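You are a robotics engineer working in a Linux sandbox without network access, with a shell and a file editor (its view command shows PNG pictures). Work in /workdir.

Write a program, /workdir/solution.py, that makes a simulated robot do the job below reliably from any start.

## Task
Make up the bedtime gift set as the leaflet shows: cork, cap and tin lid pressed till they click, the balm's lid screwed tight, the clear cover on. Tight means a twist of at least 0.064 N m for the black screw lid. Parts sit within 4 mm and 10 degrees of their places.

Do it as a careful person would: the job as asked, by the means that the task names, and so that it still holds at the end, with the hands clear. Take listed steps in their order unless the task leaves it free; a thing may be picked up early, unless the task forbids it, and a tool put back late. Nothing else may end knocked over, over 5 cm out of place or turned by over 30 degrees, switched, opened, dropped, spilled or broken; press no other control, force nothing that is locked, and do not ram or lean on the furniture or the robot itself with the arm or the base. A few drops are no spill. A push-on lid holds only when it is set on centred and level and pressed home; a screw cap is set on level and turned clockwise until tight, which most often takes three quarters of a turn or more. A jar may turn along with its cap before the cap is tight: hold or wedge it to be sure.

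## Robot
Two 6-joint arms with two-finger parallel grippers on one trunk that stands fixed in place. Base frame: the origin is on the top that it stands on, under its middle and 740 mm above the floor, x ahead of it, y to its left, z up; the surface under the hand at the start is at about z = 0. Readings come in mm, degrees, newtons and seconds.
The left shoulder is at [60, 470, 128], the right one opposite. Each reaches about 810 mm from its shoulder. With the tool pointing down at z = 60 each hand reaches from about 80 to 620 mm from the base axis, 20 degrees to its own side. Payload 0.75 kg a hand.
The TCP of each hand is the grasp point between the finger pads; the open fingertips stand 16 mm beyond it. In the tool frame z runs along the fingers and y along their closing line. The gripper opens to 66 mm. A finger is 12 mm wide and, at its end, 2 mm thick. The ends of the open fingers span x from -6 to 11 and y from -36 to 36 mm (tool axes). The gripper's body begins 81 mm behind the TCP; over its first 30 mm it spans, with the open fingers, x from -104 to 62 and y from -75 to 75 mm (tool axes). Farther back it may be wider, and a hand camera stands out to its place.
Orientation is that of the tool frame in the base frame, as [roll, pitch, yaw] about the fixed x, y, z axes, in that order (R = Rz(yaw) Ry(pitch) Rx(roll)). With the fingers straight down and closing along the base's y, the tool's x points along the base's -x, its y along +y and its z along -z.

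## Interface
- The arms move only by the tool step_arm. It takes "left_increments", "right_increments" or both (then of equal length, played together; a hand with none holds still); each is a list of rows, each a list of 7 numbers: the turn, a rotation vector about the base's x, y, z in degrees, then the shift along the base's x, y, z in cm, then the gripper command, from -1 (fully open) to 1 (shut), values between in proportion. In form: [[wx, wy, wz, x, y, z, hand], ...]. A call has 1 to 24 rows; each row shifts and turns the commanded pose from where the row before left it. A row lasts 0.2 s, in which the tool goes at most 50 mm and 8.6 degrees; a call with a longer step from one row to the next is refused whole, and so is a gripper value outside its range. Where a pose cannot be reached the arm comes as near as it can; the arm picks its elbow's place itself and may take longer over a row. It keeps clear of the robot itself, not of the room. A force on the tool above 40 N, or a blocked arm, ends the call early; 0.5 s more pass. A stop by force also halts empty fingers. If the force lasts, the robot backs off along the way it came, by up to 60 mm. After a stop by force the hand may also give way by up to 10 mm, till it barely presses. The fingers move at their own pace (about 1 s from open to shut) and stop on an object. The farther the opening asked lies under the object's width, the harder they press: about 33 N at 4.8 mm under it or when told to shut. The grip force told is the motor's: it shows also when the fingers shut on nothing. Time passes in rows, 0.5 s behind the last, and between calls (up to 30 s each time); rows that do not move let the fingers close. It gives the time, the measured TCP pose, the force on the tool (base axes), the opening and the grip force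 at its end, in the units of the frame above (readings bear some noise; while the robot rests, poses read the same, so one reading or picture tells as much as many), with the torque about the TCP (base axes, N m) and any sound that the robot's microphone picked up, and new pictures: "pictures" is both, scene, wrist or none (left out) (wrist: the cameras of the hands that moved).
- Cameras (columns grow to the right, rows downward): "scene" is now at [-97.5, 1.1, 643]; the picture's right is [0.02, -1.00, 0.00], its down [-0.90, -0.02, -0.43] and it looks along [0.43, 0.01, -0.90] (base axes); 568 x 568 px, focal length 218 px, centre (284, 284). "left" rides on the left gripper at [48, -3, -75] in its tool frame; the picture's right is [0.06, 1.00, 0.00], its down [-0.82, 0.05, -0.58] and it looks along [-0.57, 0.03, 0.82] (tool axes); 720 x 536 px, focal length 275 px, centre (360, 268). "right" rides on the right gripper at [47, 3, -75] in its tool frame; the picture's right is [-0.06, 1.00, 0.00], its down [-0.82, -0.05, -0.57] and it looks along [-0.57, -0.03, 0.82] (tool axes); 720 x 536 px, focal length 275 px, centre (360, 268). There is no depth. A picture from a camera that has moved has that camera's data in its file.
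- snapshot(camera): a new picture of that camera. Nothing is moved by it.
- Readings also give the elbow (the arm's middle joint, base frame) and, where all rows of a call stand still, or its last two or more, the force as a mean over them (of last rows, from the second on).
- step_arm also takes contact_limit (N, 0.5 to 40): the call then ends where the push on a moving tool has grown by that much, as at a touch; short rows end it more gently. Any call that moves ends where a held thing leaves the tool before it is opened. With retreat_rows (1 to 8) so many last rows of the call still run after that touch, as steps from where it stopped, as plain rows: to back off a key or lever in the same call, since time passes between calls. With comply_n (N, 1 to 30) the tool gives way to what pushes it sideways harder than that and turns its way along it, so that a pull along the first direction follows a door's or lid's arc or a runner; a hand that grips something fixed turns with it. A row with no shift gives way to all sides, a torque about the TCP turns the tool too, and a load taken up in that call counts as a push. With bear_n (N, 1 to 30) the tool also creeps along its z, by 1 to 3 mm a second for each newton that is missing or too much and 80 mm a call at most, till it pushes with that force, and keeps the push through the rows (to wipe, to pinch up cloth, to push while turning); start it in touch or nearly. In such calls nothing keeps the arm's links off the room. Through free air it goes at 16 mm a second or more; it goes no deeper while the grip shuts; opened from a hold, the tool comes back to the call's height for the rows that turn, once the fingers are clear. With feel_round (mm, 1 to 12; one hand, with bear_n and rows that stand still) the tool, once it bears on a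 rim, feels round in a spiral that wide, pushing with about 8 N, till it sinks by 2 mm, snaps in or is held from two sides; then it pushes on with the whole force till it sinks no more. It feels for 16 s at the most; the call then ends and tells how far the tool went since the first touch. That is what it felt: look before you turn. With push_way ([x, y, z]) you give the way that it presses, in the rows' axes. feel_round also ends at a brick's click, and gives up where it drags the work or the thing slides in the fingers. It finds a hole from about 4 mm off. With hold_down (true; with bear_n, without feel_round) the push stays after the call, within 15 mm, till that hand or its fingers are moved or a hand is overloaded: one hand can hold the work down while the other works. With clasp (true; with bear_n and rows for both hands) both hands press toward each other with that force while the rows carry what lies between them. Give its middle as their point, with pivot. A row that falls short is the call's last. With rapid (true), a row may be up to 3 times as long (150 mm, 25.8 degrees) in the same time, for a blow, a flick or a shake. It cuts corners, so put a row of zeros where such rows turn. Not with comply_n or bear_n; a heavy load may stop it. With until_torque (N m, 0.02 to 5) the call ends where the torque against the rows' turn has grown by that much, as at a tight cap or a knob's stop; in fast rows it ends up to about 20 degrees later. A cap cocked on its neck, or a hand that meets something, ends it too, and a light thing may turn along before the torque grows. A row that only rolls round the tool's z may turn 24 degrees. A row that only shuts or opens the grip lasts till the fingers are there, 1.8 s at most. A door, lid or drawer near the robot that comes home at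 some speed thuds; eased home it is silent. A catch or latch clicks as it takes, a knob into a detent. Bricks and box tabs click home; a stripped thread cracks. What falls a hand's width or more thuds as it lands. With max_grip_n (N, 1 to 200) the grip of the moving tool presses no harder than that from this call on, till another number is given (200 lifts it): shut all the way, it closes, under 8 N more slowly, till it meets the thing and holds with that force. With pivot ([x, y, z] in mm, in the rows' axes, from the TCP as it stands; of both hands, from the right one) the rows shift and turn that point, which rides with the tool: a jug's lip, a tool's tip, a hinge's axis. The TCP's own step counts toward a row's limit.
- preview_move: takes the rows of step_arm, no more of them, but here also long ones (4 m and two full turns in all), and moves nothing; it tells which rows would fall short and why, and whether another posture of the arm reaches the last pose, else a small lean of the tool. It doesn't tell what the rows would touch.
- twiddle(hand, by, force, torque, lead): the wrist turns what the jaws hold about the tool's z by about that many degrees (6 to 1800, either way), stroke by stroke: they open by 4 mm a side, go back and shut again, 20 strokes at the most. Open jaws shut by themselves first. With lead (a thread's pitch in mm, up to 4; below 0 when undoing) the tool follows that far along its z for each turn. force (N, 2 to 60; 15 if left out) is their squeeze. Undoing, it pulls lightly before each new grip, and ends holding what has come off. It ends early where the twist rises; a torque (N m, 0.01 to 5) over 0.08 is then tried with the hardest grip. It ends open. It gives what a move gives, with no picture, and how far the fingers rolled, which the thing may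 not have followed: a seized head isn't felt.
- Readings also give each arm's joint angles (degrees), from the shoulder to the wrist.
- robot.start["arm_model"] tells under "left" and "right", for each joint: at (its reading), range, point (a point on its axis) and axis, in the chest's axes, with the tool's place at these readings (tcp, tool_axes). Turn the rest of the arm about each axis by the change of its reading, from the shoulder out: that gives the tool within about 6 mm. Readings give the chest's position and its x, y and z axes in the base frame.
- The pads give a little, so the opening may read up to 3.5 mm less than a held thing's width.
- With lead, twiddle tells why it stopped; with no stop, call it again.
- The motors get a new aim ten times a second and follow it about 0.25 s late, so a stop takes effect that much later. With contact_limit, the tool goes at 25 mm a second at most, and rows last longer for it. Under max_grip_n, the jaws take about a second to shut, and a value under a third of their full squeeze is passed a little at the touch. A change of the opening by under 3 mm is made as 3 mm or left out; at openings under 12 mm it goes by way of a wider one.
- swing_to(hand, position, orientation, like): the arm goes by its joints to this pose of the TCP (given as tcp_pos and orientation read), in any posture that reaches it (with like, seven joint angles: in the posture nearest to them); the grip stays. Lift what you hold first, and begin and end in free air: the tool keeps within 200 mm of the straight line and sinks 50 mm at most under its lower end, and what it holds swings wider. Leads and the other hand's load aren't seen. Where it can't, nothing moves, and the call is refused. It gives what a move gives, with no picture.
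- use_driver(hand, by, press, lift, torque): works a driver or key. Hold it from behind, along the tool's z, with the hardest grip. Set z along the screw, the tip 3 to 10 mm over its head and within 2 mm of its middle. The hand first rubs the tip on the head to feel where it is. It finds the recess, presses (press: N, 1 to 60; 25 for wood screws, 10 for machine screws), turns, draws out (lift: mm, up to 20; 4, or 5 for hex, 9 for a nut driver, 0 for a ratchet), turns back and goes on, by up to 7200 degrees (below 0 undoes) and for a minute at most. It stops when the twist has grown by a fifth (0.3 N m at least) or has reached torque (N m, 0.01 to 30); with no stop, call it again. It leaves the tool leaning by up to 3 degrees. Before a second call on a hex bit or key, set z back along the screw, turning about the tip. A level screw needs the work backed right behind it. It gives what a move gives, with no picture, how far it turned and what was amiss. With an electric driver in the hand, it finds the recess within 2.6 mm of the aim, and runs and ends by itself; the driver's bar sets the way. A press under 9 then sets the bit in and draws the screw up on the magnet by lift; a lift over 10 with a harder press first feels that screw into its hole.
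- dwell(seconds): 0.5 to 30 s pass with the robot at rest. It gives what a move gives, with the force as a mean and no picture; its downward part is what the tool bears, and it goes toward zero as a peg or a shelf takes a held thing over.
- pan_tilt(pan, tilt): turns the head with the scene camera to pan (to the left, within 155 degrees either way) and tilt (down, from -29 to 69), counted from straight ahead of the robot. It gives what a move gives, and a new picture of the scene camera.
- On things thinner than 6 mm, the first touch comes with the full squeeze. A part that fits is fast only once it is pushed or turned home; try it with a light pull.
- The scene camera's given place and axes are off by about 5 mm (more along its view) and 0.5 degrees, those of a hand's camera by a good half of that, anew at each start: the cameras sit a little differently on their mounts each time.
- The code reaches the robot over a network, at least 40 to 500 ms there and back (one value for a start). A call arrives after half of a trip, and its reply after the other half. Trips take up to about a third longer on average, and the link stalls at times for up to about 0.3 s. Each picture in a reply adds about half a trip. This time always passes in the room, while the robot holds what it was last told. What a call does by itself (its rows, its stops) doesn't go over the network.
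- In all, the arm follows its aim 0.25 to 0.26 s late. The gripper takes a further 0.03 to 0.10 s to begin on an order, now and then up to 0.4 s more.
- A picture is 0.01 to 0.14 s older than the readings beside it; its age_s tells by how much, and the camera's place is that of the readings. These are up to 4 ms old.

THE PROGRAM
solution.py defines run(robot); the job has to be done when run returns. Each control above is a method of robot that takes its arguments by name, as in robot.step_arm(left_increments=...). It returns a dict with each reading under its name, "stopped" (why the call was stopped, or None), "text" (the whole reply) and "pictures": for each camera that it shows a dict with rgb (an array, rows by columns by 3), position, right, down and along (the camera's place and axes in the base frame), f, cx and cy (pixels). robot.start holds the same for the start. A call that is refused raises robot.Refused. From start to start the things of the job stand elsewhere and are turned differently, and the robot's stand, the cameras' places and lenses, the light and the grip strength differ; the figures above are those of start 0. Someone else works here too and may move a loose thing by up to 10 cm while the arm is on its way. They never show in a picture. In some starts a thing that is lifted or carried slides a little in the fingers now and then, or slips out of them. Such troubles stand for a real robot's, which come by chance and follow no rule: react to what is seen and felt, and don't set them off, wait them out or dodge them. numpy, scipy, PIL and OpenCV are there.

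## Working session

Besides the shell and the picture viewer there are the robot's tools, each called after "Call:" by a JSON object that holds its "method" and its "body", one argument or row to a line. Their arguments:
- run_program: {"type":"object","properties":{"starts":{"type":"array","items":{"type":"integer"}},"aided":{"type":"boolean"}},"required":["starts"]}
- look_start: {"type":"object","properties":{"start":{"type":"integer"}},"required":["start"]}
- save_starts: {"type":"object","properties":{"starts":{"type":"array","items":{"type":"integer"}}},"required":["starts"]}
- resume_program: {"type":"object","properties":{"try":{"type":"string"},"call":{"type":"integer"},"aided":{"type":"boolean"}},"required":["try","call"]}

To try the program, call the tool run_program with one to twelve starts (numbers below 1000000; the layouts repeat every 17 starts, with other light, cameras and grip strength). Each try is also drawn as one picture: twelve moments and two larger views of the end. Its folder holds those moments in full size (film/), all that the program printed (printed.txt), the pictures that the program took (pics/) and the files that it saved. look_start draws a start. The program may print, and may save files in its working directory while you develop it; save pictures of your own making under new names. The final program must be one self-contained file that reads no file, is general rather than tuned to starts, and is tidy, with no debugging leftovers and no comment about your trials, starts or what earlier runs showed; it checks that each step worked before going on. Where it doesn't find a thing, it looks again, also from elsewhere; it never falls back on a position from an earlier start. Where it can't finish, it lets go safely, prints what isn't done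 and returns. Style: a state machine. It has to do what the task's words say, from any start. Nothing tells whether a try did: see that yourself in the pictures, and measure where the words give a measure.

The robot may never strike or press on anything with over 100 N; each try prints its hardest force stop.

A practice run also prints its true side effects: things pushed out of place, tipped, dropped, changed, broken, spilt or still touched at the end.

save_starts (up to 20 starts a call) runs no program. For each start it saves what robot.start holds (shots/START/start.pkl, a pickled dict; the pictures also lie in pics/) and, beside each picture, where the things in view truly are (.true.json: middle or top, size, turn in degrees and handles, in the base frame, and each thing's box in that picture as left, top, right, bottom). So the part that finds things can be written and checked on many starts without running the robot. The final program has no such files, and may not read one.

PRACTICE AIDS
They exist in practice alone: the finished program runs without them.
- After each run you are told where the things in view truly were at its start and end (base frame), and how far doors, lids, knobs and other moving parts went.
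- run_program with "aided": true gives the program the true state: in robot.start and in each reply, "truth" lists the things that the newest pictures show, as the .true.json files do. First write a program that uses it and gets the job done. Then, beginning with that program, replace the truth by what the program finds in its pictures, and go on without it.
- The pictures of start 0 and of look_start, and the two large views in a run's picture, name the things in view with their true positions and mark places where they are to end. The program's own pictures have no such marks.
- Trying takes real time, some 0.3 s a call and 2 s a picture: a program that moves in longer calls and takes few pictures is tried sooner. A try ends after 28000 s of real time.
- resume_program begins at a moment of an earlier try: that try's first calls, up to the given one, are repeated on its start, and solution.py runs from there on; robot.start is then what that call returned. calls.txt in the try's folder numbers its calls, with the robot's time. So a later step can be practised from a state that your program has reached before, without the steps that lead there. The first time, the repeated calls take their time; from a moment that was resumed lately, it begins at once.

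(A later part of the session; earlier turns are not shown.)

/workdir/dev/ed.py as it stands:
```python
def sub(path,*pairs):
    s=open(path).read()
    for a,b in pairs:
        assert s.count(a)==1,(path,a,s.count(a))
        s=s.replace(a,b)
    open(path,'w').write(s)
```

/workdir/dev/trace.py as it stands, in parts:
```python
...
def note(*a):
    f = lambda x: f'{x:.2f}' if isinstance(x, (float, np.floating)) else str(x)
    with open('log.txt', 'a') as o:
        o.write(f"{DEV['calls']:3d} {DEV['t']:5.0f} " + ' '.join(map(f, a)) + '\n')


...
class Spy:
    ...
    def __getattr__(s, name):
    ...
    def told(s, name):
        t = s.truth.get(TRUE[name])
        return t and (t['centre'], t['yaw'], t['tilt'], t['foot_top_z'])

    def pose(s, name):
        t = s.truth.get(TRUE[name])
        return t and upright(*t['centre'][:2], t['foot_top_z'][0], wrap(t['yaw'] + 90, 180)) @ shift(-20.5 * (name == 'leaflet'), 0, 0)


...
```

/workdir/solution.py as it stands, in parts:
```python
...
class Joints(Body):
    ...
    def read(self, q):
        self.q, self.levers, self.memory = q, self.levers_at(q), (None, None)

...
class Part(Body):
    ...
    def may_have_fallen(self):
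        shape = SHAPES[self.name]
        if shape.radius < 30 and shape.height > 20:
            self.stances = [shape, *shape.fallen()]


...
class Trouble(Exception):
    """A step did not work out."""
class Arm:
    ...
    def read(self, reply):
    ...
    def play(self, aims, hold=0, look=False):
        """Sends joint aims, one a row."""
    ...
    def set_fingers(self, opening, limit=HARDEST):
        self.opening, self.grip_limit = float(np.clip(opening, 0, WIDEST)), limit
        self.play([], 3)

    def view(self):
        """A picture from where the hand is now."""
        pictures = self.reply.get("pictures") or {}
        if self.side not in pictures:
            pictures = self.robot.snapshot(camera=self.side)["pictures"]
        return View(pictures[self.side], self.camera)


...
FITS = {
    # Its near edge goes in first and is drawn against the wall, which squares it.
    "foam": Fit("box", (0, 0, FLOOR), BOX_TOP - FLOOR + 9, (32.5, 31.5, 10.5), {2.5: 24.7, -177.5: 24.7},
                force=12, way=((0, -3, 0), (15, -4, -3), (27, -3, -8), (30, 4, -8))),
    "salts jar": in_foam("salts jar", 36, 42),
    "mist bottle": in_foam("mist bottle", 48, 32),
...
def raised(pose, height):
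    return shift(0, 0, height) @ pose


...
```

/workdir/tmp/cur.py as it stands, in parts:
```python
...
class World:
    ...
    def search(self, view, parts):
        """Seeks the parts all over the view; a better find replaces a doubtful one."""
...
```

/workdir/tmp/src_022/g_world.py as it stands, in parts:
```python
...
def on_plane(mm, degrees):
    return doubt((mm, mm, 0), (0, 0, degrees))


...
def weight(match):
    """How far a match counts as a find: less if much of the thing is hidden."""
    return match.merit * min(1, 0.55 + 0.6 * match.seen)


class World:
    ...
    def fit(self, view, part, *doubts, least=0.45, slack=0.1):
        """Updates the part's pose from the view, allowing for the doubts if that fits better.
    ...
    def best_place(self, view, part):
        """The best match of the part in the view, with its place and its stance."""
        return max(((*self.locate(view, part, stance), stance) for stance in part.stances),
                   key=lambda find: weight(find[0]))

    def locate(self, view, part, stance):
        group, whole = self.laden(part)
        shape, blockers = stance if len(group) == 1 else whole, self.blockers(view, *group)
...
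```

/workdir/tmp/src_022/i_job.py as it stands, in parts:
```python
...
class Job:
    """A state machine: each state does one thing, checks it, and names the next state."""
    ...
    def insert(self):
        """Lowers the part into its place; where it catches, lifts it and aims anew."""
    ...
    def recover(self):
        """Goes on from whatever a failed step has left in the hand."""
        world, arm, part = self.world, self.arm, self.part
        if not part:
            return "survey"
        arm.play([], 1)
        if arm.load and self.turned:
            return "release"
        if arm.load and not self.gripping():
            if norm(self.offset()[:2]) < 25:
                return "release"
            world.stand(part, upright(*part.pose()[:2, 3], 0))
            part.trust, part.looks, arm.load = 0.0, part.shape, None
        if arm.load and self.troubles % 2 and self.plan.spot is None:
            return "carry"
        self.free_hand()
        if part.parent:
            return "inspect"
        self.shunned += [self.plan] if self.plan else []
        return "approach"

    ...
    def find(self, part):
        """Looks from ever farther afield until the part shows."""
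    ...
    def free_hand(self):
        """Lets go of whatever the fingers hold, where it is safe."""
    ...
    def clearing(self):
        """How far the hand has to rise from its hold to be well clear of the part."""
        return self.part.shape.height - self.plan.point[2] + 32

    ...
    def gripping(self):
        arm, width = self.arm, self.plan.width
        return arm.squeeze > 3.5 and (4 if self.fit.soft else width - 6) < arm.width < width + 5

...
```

View /workdir/tmp/a52.png

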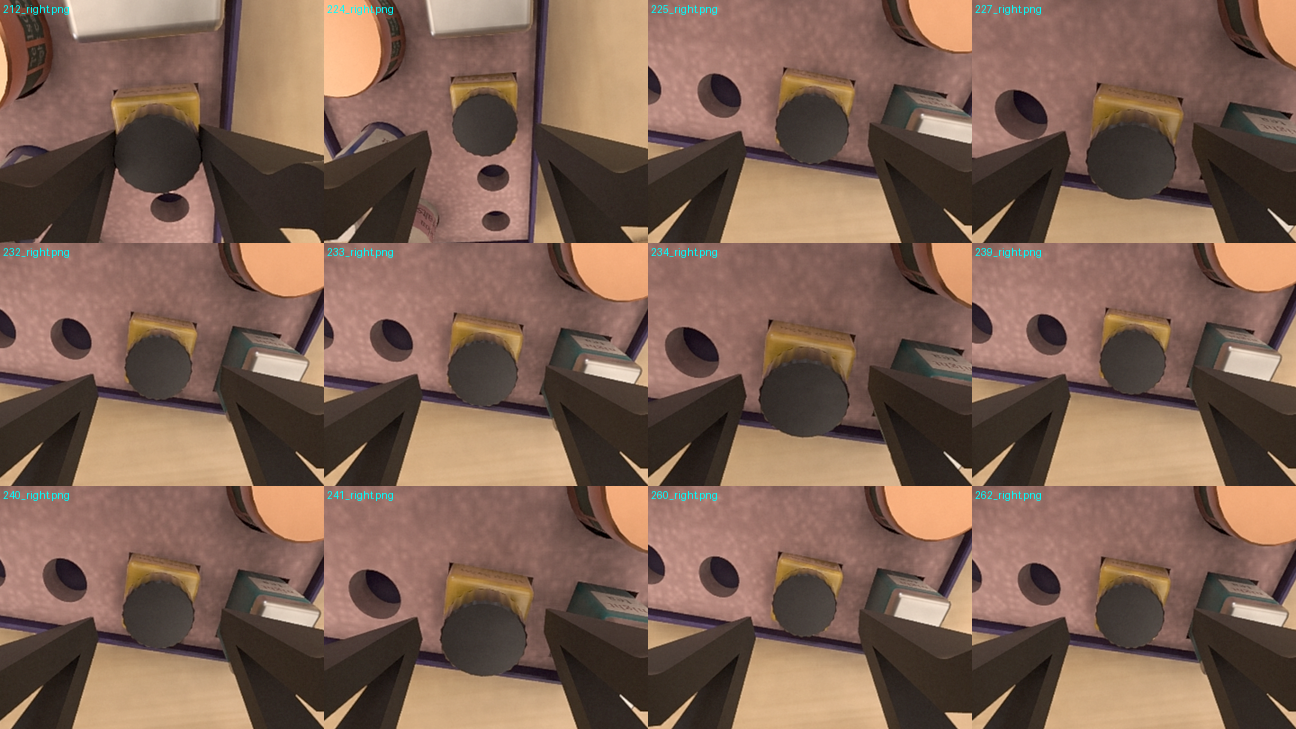

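```bash
cd /workdir; grep -B12 -A14 "do not get round" runs/017_start21/log.txt | grep -v "fit \|SCREW" | cut -c1-150; python3 - <<'E'
import glob,re,numpy as np
E=[];n=[]
for f in glob.glob('/workdir/runs/017_*/log.txt'):
    st=None;last=None
    for l in open(f):
        if 'STATE' in l: st=l.split()[3]; k=0
        m=re.search(r'grip err \[([^\]]*)\]',l)
        if m:
            if k==0: E.append((st=='regrip',*map(float,m[1].split()[:3])))
            k+=1
E=np.array(E)
for r in (0,1):
    z=E[E[:,0]==r]; print(r,len(z),'z pct',np.percentile(z[:,3],[0,5,25,50,75,95,100]).round(1),'xy',np.percentile(np.hypot(z[:,1],z[:,2]),[50,95,100]).round(1))
E
sed -n '/def grasp/,/def stand_up/p;/def recover/,/def finish/p;/def find/,/def check_host/p;/def reach_round/,/def line_up/p' src/i_job.py | grep -n "#D"
```

```text
196   521 RESULT screw lid True [ 0.38  0.59  1.72  1.99 -0.04  0.03] ([274.0, 13.0, 52.0], -50.0, 0, [45.0, 58.0]) box ([310.0, 28.0, 17.0], -96.0, 0
196   521 STATE regrip screw lid
198   530 grip err [ 0.61 -2.1   1.46  0.11  0.4   0.06] [0.3, 3.1, 5.2]
199   531 grip err [ 1.28  0.52  6.31  0.49 -0.11 -0.35] [1.5, 3.3, 1.5]
200   532 grip err [ 1.16  1.93  6.14  0.77 -0.34  0.04] [-1.5, -2.5, -0.9]
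200   532 TROUBLE regrip the fingers do not get round the screw lid
200   532 STATE recover screw lid
202   534 STATE inspect screw lid
203   536 RESULT screw lid True [-0.04 -0.01  2.44  0.62  2.15 -0.01] ([274.0, 13.0, 52.0], -50.0, 0, [45.0, 58.0]) box ([310.0, 28.0, 17.0], -96.0, 0
203   536 STATE regrip screw lid
205   541 grip err [-0.65  0.54 -1.07 -0.07 -0.04 -0.19] [1.8, 3.1, 4.7]
0 157 z pct [-3.9 -2.4 -1.3 -0.4  0.3  1.5  2.5] xy [1.1 2.7 4.8]
1 25 z pct [-1.8 -1.3 -0.9  0.   0.5  1.1  1.5] xy [0.7 1.5 2.2]
9:        note("closed", arm.width, "of", plan.width, "force", arm.squeeze)  #D
17:        note("in hand vs plan", deg6(motion(inv(part.value), plan.hold)), "width", arm.width)  #D
74:            note("grip err", deg6(error), arm.reply[arm.side + "_force"])  #D
```

```bash
cd /workdir; cat dev/ed.py; sed -n '/def grasp/,/def stand_up/p;/def reach_round/,/def line_up/p' src/i_job.py; cat dev/main.py; sed -n '/    def run(self)/,/def after_trouble/p' src/i_job.py
```

```text
def sub(path,*pairs):
    s=open(path).read()
    for a,b in pairs:
        assert s.count(a)==1,(path,a,s.count(a))
        s=s.replace(a,b)
    open(path,'w').write(s)
    def grasp(self):
        """Shuts the fingers on the part, lifts it a little and sees how it is held."""
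        world, arm, part, fit, plan = self.world, self.arm, self.part, self.fit, self.plan
        self.reach_round()
        self.home, middle = part.pose(), shift(*plan.point)
        planned = inv(plan.hold) @ middle
        astray = gap(inv(arm.pose()) @ self.home @ middle, planned) * (1, 0, 1, 0, 1, 0)
        arm.set_fingers(0, fit.force)
        note("closed", arm.width, "of", plan.width, "force", arm.squeeze)  #D
        if not self.gripping():
            raise Trouble(f"the fingers have missed the {part.name}")
        world.belief.put(part, arm.hand, nudge(planned, astray) @ inv(middle), doubt(0, 0))
        world.belief.loosen(part, self.in_fingers(0.9, 2.5 if self.large() else 0.4))
        arm.load, arm.sounds, self.turned = part, "", 0
        arm.go(raised(arm.pose(), 25), 8, look=True)
        self.check_load(arm.view())
        note("in hand vs plan", deg6(motion(inv(part.value), plan.hold)), "width", arm.width)  #D
        if norm(motion(part.value @ middle, planned)[:3]) > 9 and self.troubles < 3:
            print(f"The {part.name} has slid in the fingers; it is taken anew.")
            self.troubles += 1
            self.put_back()
            return "approach"
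        return "carry" if plan.spot is None else "stand_up"

    def stand_up(self):
    def reach_round(self):
        """Lowers the open fingers round the part."""
        arm, part, hold = self.arm, self.part, self.plan.hold
        arm.go(raised(part.pose() @ hold, 0.5), 12, look=True)
        if self.world.fit(arm.view(), part, on_plane(3, 3), least=0.36) is False:
            part.trust *= bool(part.parent)
            raise Trouble(f"the {part.name} is not between the fingers")
        for left in range(4, -1, -1):
            error = gap(part.pose() @ hold, arm.pose())
            miss = norm(error[:3] * (1, 1, 1 if self.fit.closure else 0.5))
            note("grip err", deg6(error), arm.reply[arm.side + "_force"])  #D
            if miss < 1.7 or not left:
                break
            if miss > 9 or (left < 3 and miss > 4):
                raise Trouble(f"the fingers do not get round the {part.name}")
            arm.correct(0.75 * error)

    def line_up(self):


def run(robot):
    Job(Spy(robot)).run()
    def run(self):
        state = "survey"
        while state:
            trace_state(self, state)  #D
            try:
                state = getattr(self, state)()
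            except (Trouble, self.robot.Refused, np.linalg.LinAlgError) as trouble:
                print(f"{state}: {trouble}")
                note("TROUBLE", state, trouble)  #D
                self.troubles += 1
                state = self.after_trouble()
        print("Not done: " + ", ".join(self.to_do) if self.to_do else "The gift set is made up.")

    def after_trouble(self):
```

```bash
cd /workdir; python3 - <<'E'
import sys; sys.path.insert(0,'dev')
from ed import sub
sub('src/i_job.py',
('''        self.reach_round()
        self.home, middle''','''        self.close_in(self.clearing() - 14)
        self.reach_round()
        self.home, middle'''),
('''        arm.set_fingers(0, fit.force)
        note("closed"''','''        arm.set_fingers(0, fit.force)
        if fit.soft and not self.gripping():  # a gentle grip shuts slowly
            arm.play([], 24)
        note("closed"'''),
('''    def reach_round(self):
        """Lowers the open fingers round the part."""
        arm, part, hold = self.arm, self.part, self.plan.hold
        arm.go(raised(part.pose() @ hold, 0.5), 12, look=True)
        if self.world.fit(arm.view(), part, on_plane(3, 3), least=0.36) is False:
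            part.trust *= bool(part.parent)
            raise Trouble(f"the {part.name} is not between the fingers")
''','''    def close_in(self, height):
        """Lowers the open fingers to that height over their hold, and makes sure that the part is there."""
        arm, part = self.arm, self.part
        arm.go(raised(part.pose() @ self.plan.hold, height), 12, look=True)
        if self.world.fit(arm.view(), part, on_plane(3, 3), least=0.36) is False:
            part.trust *= bool(part.parent)
            raise Trouble(f"the {part.name} is not between the fingers")

    def reach_round(self):
        """Lowers the open fingers round the part."""
        arm, part, hold = self.arm, self.part, self.plan.hold
        self.close_in(0.5)
'''),
('''        if arm.load and not self.gripping():
            if norm''','''        if arm.load and not self.gripping():
            part.may_have_fallen()
            if norm'''))
sub('src/g_world.py',
('''        """The best match of the part in the view, with its place and its stance."""
        return max(((*self.locate(view, part, stance), stance) for stance in part.stances),
                   key=lambda find: weight(find[0]))''',
'''        """The best match of the part in the view, with its place and its stance.

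        A lying shape can borrow the straight edges of other things, so it has to win by a margin.
        """
        return max(((*self.locate(view, part, stance), stance) for stance in part.stances),
                   key=lambda find: weight(find[0]) - 0.15 * (find[2].lying is not None))'''))
E
cat > dev/exp_drop2.py <<'E'


class Dropper(Spy):
    """opens the fingers in the middle of one move"""
    armed = None
    def step_arm(s, **k):
        go = Spy.__getattr__(s, 'step_arm')
        if not s.armed:
            return go(**k)
        (share, width), s.armed = s.armed, None
        key = [q for q in k if q.endswith('increments')][0]; rows = [list(r) for r in k[key]]
        at = int(1 + share * (len(rows) - 3)); rows = rows[:at + 2]
        for r in rows[at:]:
            r[6] = max(-1, 1 - 2 * (width + 14) / 66)
        r = dict(go(**dict(k, **{key: rows}))); r['stopped'] = 'dropped'
        note('DROP at row', at, 'of', len(k[key]), r[key[:-10] + 'tcp_pos'])
        return r


class DropJob(Job):
    """the job without its lids, with parts let go on their way"""
    def survey(self):
        state = Job.survey(self)
        self.dice = np.random.default_rng(int(abs(self.world.parts['box'].pose()[0, 3]) * 1000))
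        self.to_do = [n for n in FITS if not FITS[n].closure]
        self.drops = {'candle tin': 2, 'balm jar': 2, 'cover': 2, str(self.dice.choice(['tea caddy', 'green roll-on', 'purple roll-on'])): 1}
        self.fell = False
        return state

    def travel(self, arm, goal, look=True):
        if self.dropping and arm.load:
            self.dropping = False; self.fell = True
            self.robot.armed = self.dice.random(), self.plan.width
        Job.travel(self, arm, goal, look)

    dropping = False

    def carry(self):
        if self.fell:
            note('RETAKEN', self.part.name, self.troubles); self.troubles = 0; self.fell = False
        if self.drops.get(self.part.name):
            self.drops[self.part.name] -= 1; self.dropping = True
        return Job.carry(self)

    def approach(self):
        if self.fell:
            note('truly', self.part.name, self.robot.told(self.part.name))
        return Job.approach(self)

    def choose(self):
        self.fell = False
        return Job.choose(self)

    def finish(self):
        if self.to_do:
            note('GAVE UP', self.part.name, self.robot.told(self.part.name)); self.free_hand(); self.to_do.pop(0)
            return 'choose'
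        return Job.finish(self)


def run(robot):
    DropJob(Dropper(robot)).run()
E
sed -i 's/^                print(f"{state}: {trouble}")$/                print(f"{state}: {trouble}")/' src/i_job.py
./build.sh dev/trace.py dev/exp_drop2.py; cat >> solution.py <<'E'


print = lambda *a: None
E
python3 -c "import ast;ast.parse(open('solution.py').read())"; cat dev/fake.py | head -40
```

```text
"""kinematic dry run of solution.py: vision stubbed, truth from the saved start"""
import sys,pickle,json,glob,os,numpy as np
G={}; exec(compile(open('/workdir/solution.py').read(),'solution.py','exec'),G)
globals().update({k:v for k,v in G.items() if not k.startswith('__')})
class Fake:
    class Refused(Exception): pass
    def __init__(s,n):
        s.start=pickle.load(open(f'/workdir/shots/{n}/start.pkl','rb'))
        s.start['truth']=list({t['name']:t for f in glob.glob(f'/workdir/shots/{n}/pics/000_*.true.json') for t in json.load(open(f))['things']}.values())
        names=[t['name'] for t in s.start['truth']]
        for nm,c,top in (('gift goods board',[325,-360,6],12),('gift packaging board',[320,300,6],12),('gift set leaflet',[590,-30,133],265)):
            if nm not in names: s.start['truth'].append(dict(name=nm,centre=c,yaw=-90,tilt=0,foot_top_z=[0,top]))
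        s.r=dict(s.start); s.ch={a:Chain(s.start,a) for a in('left','right')}; s.q={a:s.ch[a].at.copy() for a in s.ch}; s.T={a:s.ch[a].forward(s.q[a])[0] for a in s.ch}; s.t=0
    def step_arm(s,**k):
        for a in s.ch:
            rows=k.get(a+'_increments')
            if not rows: continue
            assert 1<=len(rows)<=24
            for r in rows:
                assert norm(r[:3])<=8.6 and norm(r[3:6])<=5 and -1<=r[6]<=1
                s.T[a]=nudge(s.T[a],np.r_[np.array(r[3:6])*10,np.radians(r[:3])]); q=s.ch[a].inverse(s.T[a],s.q[a]); s.q[a]=s.q[a] if q is None else q
            s.t+=.2*len(rows)+.9; T=s.ch[a].forward(s.q[a])[0]
            s.r[a+'_tcp_pos']=T[:3,3].tolist(); s.r[a+'_orientation']=Rotation.from_matrix(T[:3,:3]).as_euler('xyz',degrees=True).tolist()
            s.r[a+'_joint angles']=np.insert(np.degrees(s.q[a]),2,0).tolist(); s.r[a+'_grip_width']=(1-r[6])*33; s.r[a+'_gripper_force']=20
            s.roll=getattr(s,'roll',0)+(-sum(x[2] for x in rows) if len(rows)<=3 and r[6]==1 and norm(rows[0][3:6])<.01 else 0); s.r[a+'_wrist_torque']=[0,0,.3 if s.roll>350 else .05]
            s.r['heard']='snap' if r[6]==1 and len(rows)==4 else None
        s.r['time_s']=s.t; s.r.pop('arm_model',0); return dict(s.r)
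    def twiddle(s,**k): return dict(s.r,text='tight')
    def swing_to(s,**k): return dict(s.r)
    def pan_tilt(s,**k): return dict(s.r)
G['PLAY'][:]=1e-9; G['SAG'][:]=0
G['World'].fit=lambda *a,**k:True
G['World'].scan=lambda s,*a,**k:s.present()
G['Arm'].view=lambda s:None; G['World'].fit_squash=lambda *a:None; G['Shape'].squashed=lambda s,*a:s
G['Job'].gripping=lambda s:True
def glance(j,*a):
    for n,p in j.world.parts.items():
        T=j.robot.pose(n)
        if p.value is None and T is not None: j.world.belief.put(p,None,T,doubt(1,1)); p.trust=1
G['Job'].glance=glance
```

```bash
mkdir -p /workdir/tmp/fk && cd /workdir/tmp/fk && rm -f log.txt && sed -i 's#/workdir/solution.py#/workdir/solution.py#' ../../dev/fake.py && timeout 500 python3 ../../dev/fake.py 3 2>&1 | tail -5; grep -E "DROP|RETAKEN|GAVE|TROUBLE|STATE finish" log.txt | cut -c1-120 | head -30
```

```text
Traceback (most recent call last):
  File "/workdir/tmp/fk/../../dev/fake.py", line 45, in <module>
    G['run'](f); print(n,'sim',round(f.t),'cpu',round(time.process_time()-t),'calls',G['DEV']['calls'],flush=True)
                 ~~~~~^^^^^^^^^^^^^^^^^^^^^^^^^^^^^^^^^^^^^^^^^^^^^^^^^^^^^^^^^^^^^^^^^^^^^^^^^^^^^^^^^^^^^^^^^^^^
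TypeError: <lambda>() got an unexpected keyword argument 'flush'grep: log.txt: No such file or directory
```

```bash
cd /workdir; tail -8 dev/fake.py; f=$(find /workdir/tmp /tmp -name log.txt -mmin -10 | head -1); echo $f; grep -E "DROP|RETAKEN|GAVE|TROUBLE|STATE finish" $f | cut -c1-120 | head -30
```

```text
        T=j.robot.pose(n)
        if p.value is None and T is not None: j.world.belief.put(p,None,T,doubt(1,1)); p.trust=1
G['Job'].glance=glance
G['checkpoint']=lambda *a:None
os.makedirs('/tmp/fake',exist_ok=True); os.chdir('/tmp/fake')
for n in map(int,sys.argv[1:]):
    open('log.txt','w'); f=Fake(n); t=time.process_time(); G['DEV']['calls']=0
    G['run'](f); print(n,'sim',round(f.t),'cpu',round(time.process_time()-t),'calls',G['DEV']['calls'],flush=True)
/tmp/fake/log.txt
 55   130 DROP at row 3 of 8 [349.9030574696235, -118.38449146206096, 99.23722172822181]
 55   130 TROUBLE carry the right arm stopped: dropped
 56   131 RETAKEN candle tin 1
 57   133 DROP at row 1 of 4 [345.5796685474677, -109.04014155470091, 100.59759558187073]
 57   133 TROUBLE carry the right arm stopped: dropped
 58   134 RETAKEN candle tin 1
 73   164 DROP at row 8 of 15 [290.5474595123047, -158.75679014217167, 99.50201976843556]
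 73   164 TROUBLE carry the right arm stopped: dropped
 74   165 RETAKEN balm jar 1
 75   167 DROP at row 2 of 5 [270.32998564428124, -92.48376069992534, 99.50201593156015]
 75   167 TROUBLE carry the right arm stopped: dropped
 76   168 RETAKEN balm jar 1
104   224 DROP at row 2 of 10 [293.1425990149422, -136.34205494390608, 144.30059017400097]
104   224 TROUBLE carry the right arm stopped: dropped
105   225 RETAKEN green roll-on 1
134   290 DROP at row 3 of 16 [331.2106613547554, 96.95674462735158, 226.2112378854189]
134   290 TROUBLE carry the left arm stopped: dropped
135   291 RETAKEN cover 1
136   293 DROP at row 6 of 11 [293.3103607074873, -61.71632137214854, 202.37549228783007]
136   293 TROUBLE carry the left arm stopped: dropped
137   294 RETAKEN cover 1
145   311 STATE finish coverfind: ‘/tmp/bash_tool_f5702fe9-456c-4025-940e-d8f44204bcdd’: Permission denied
```

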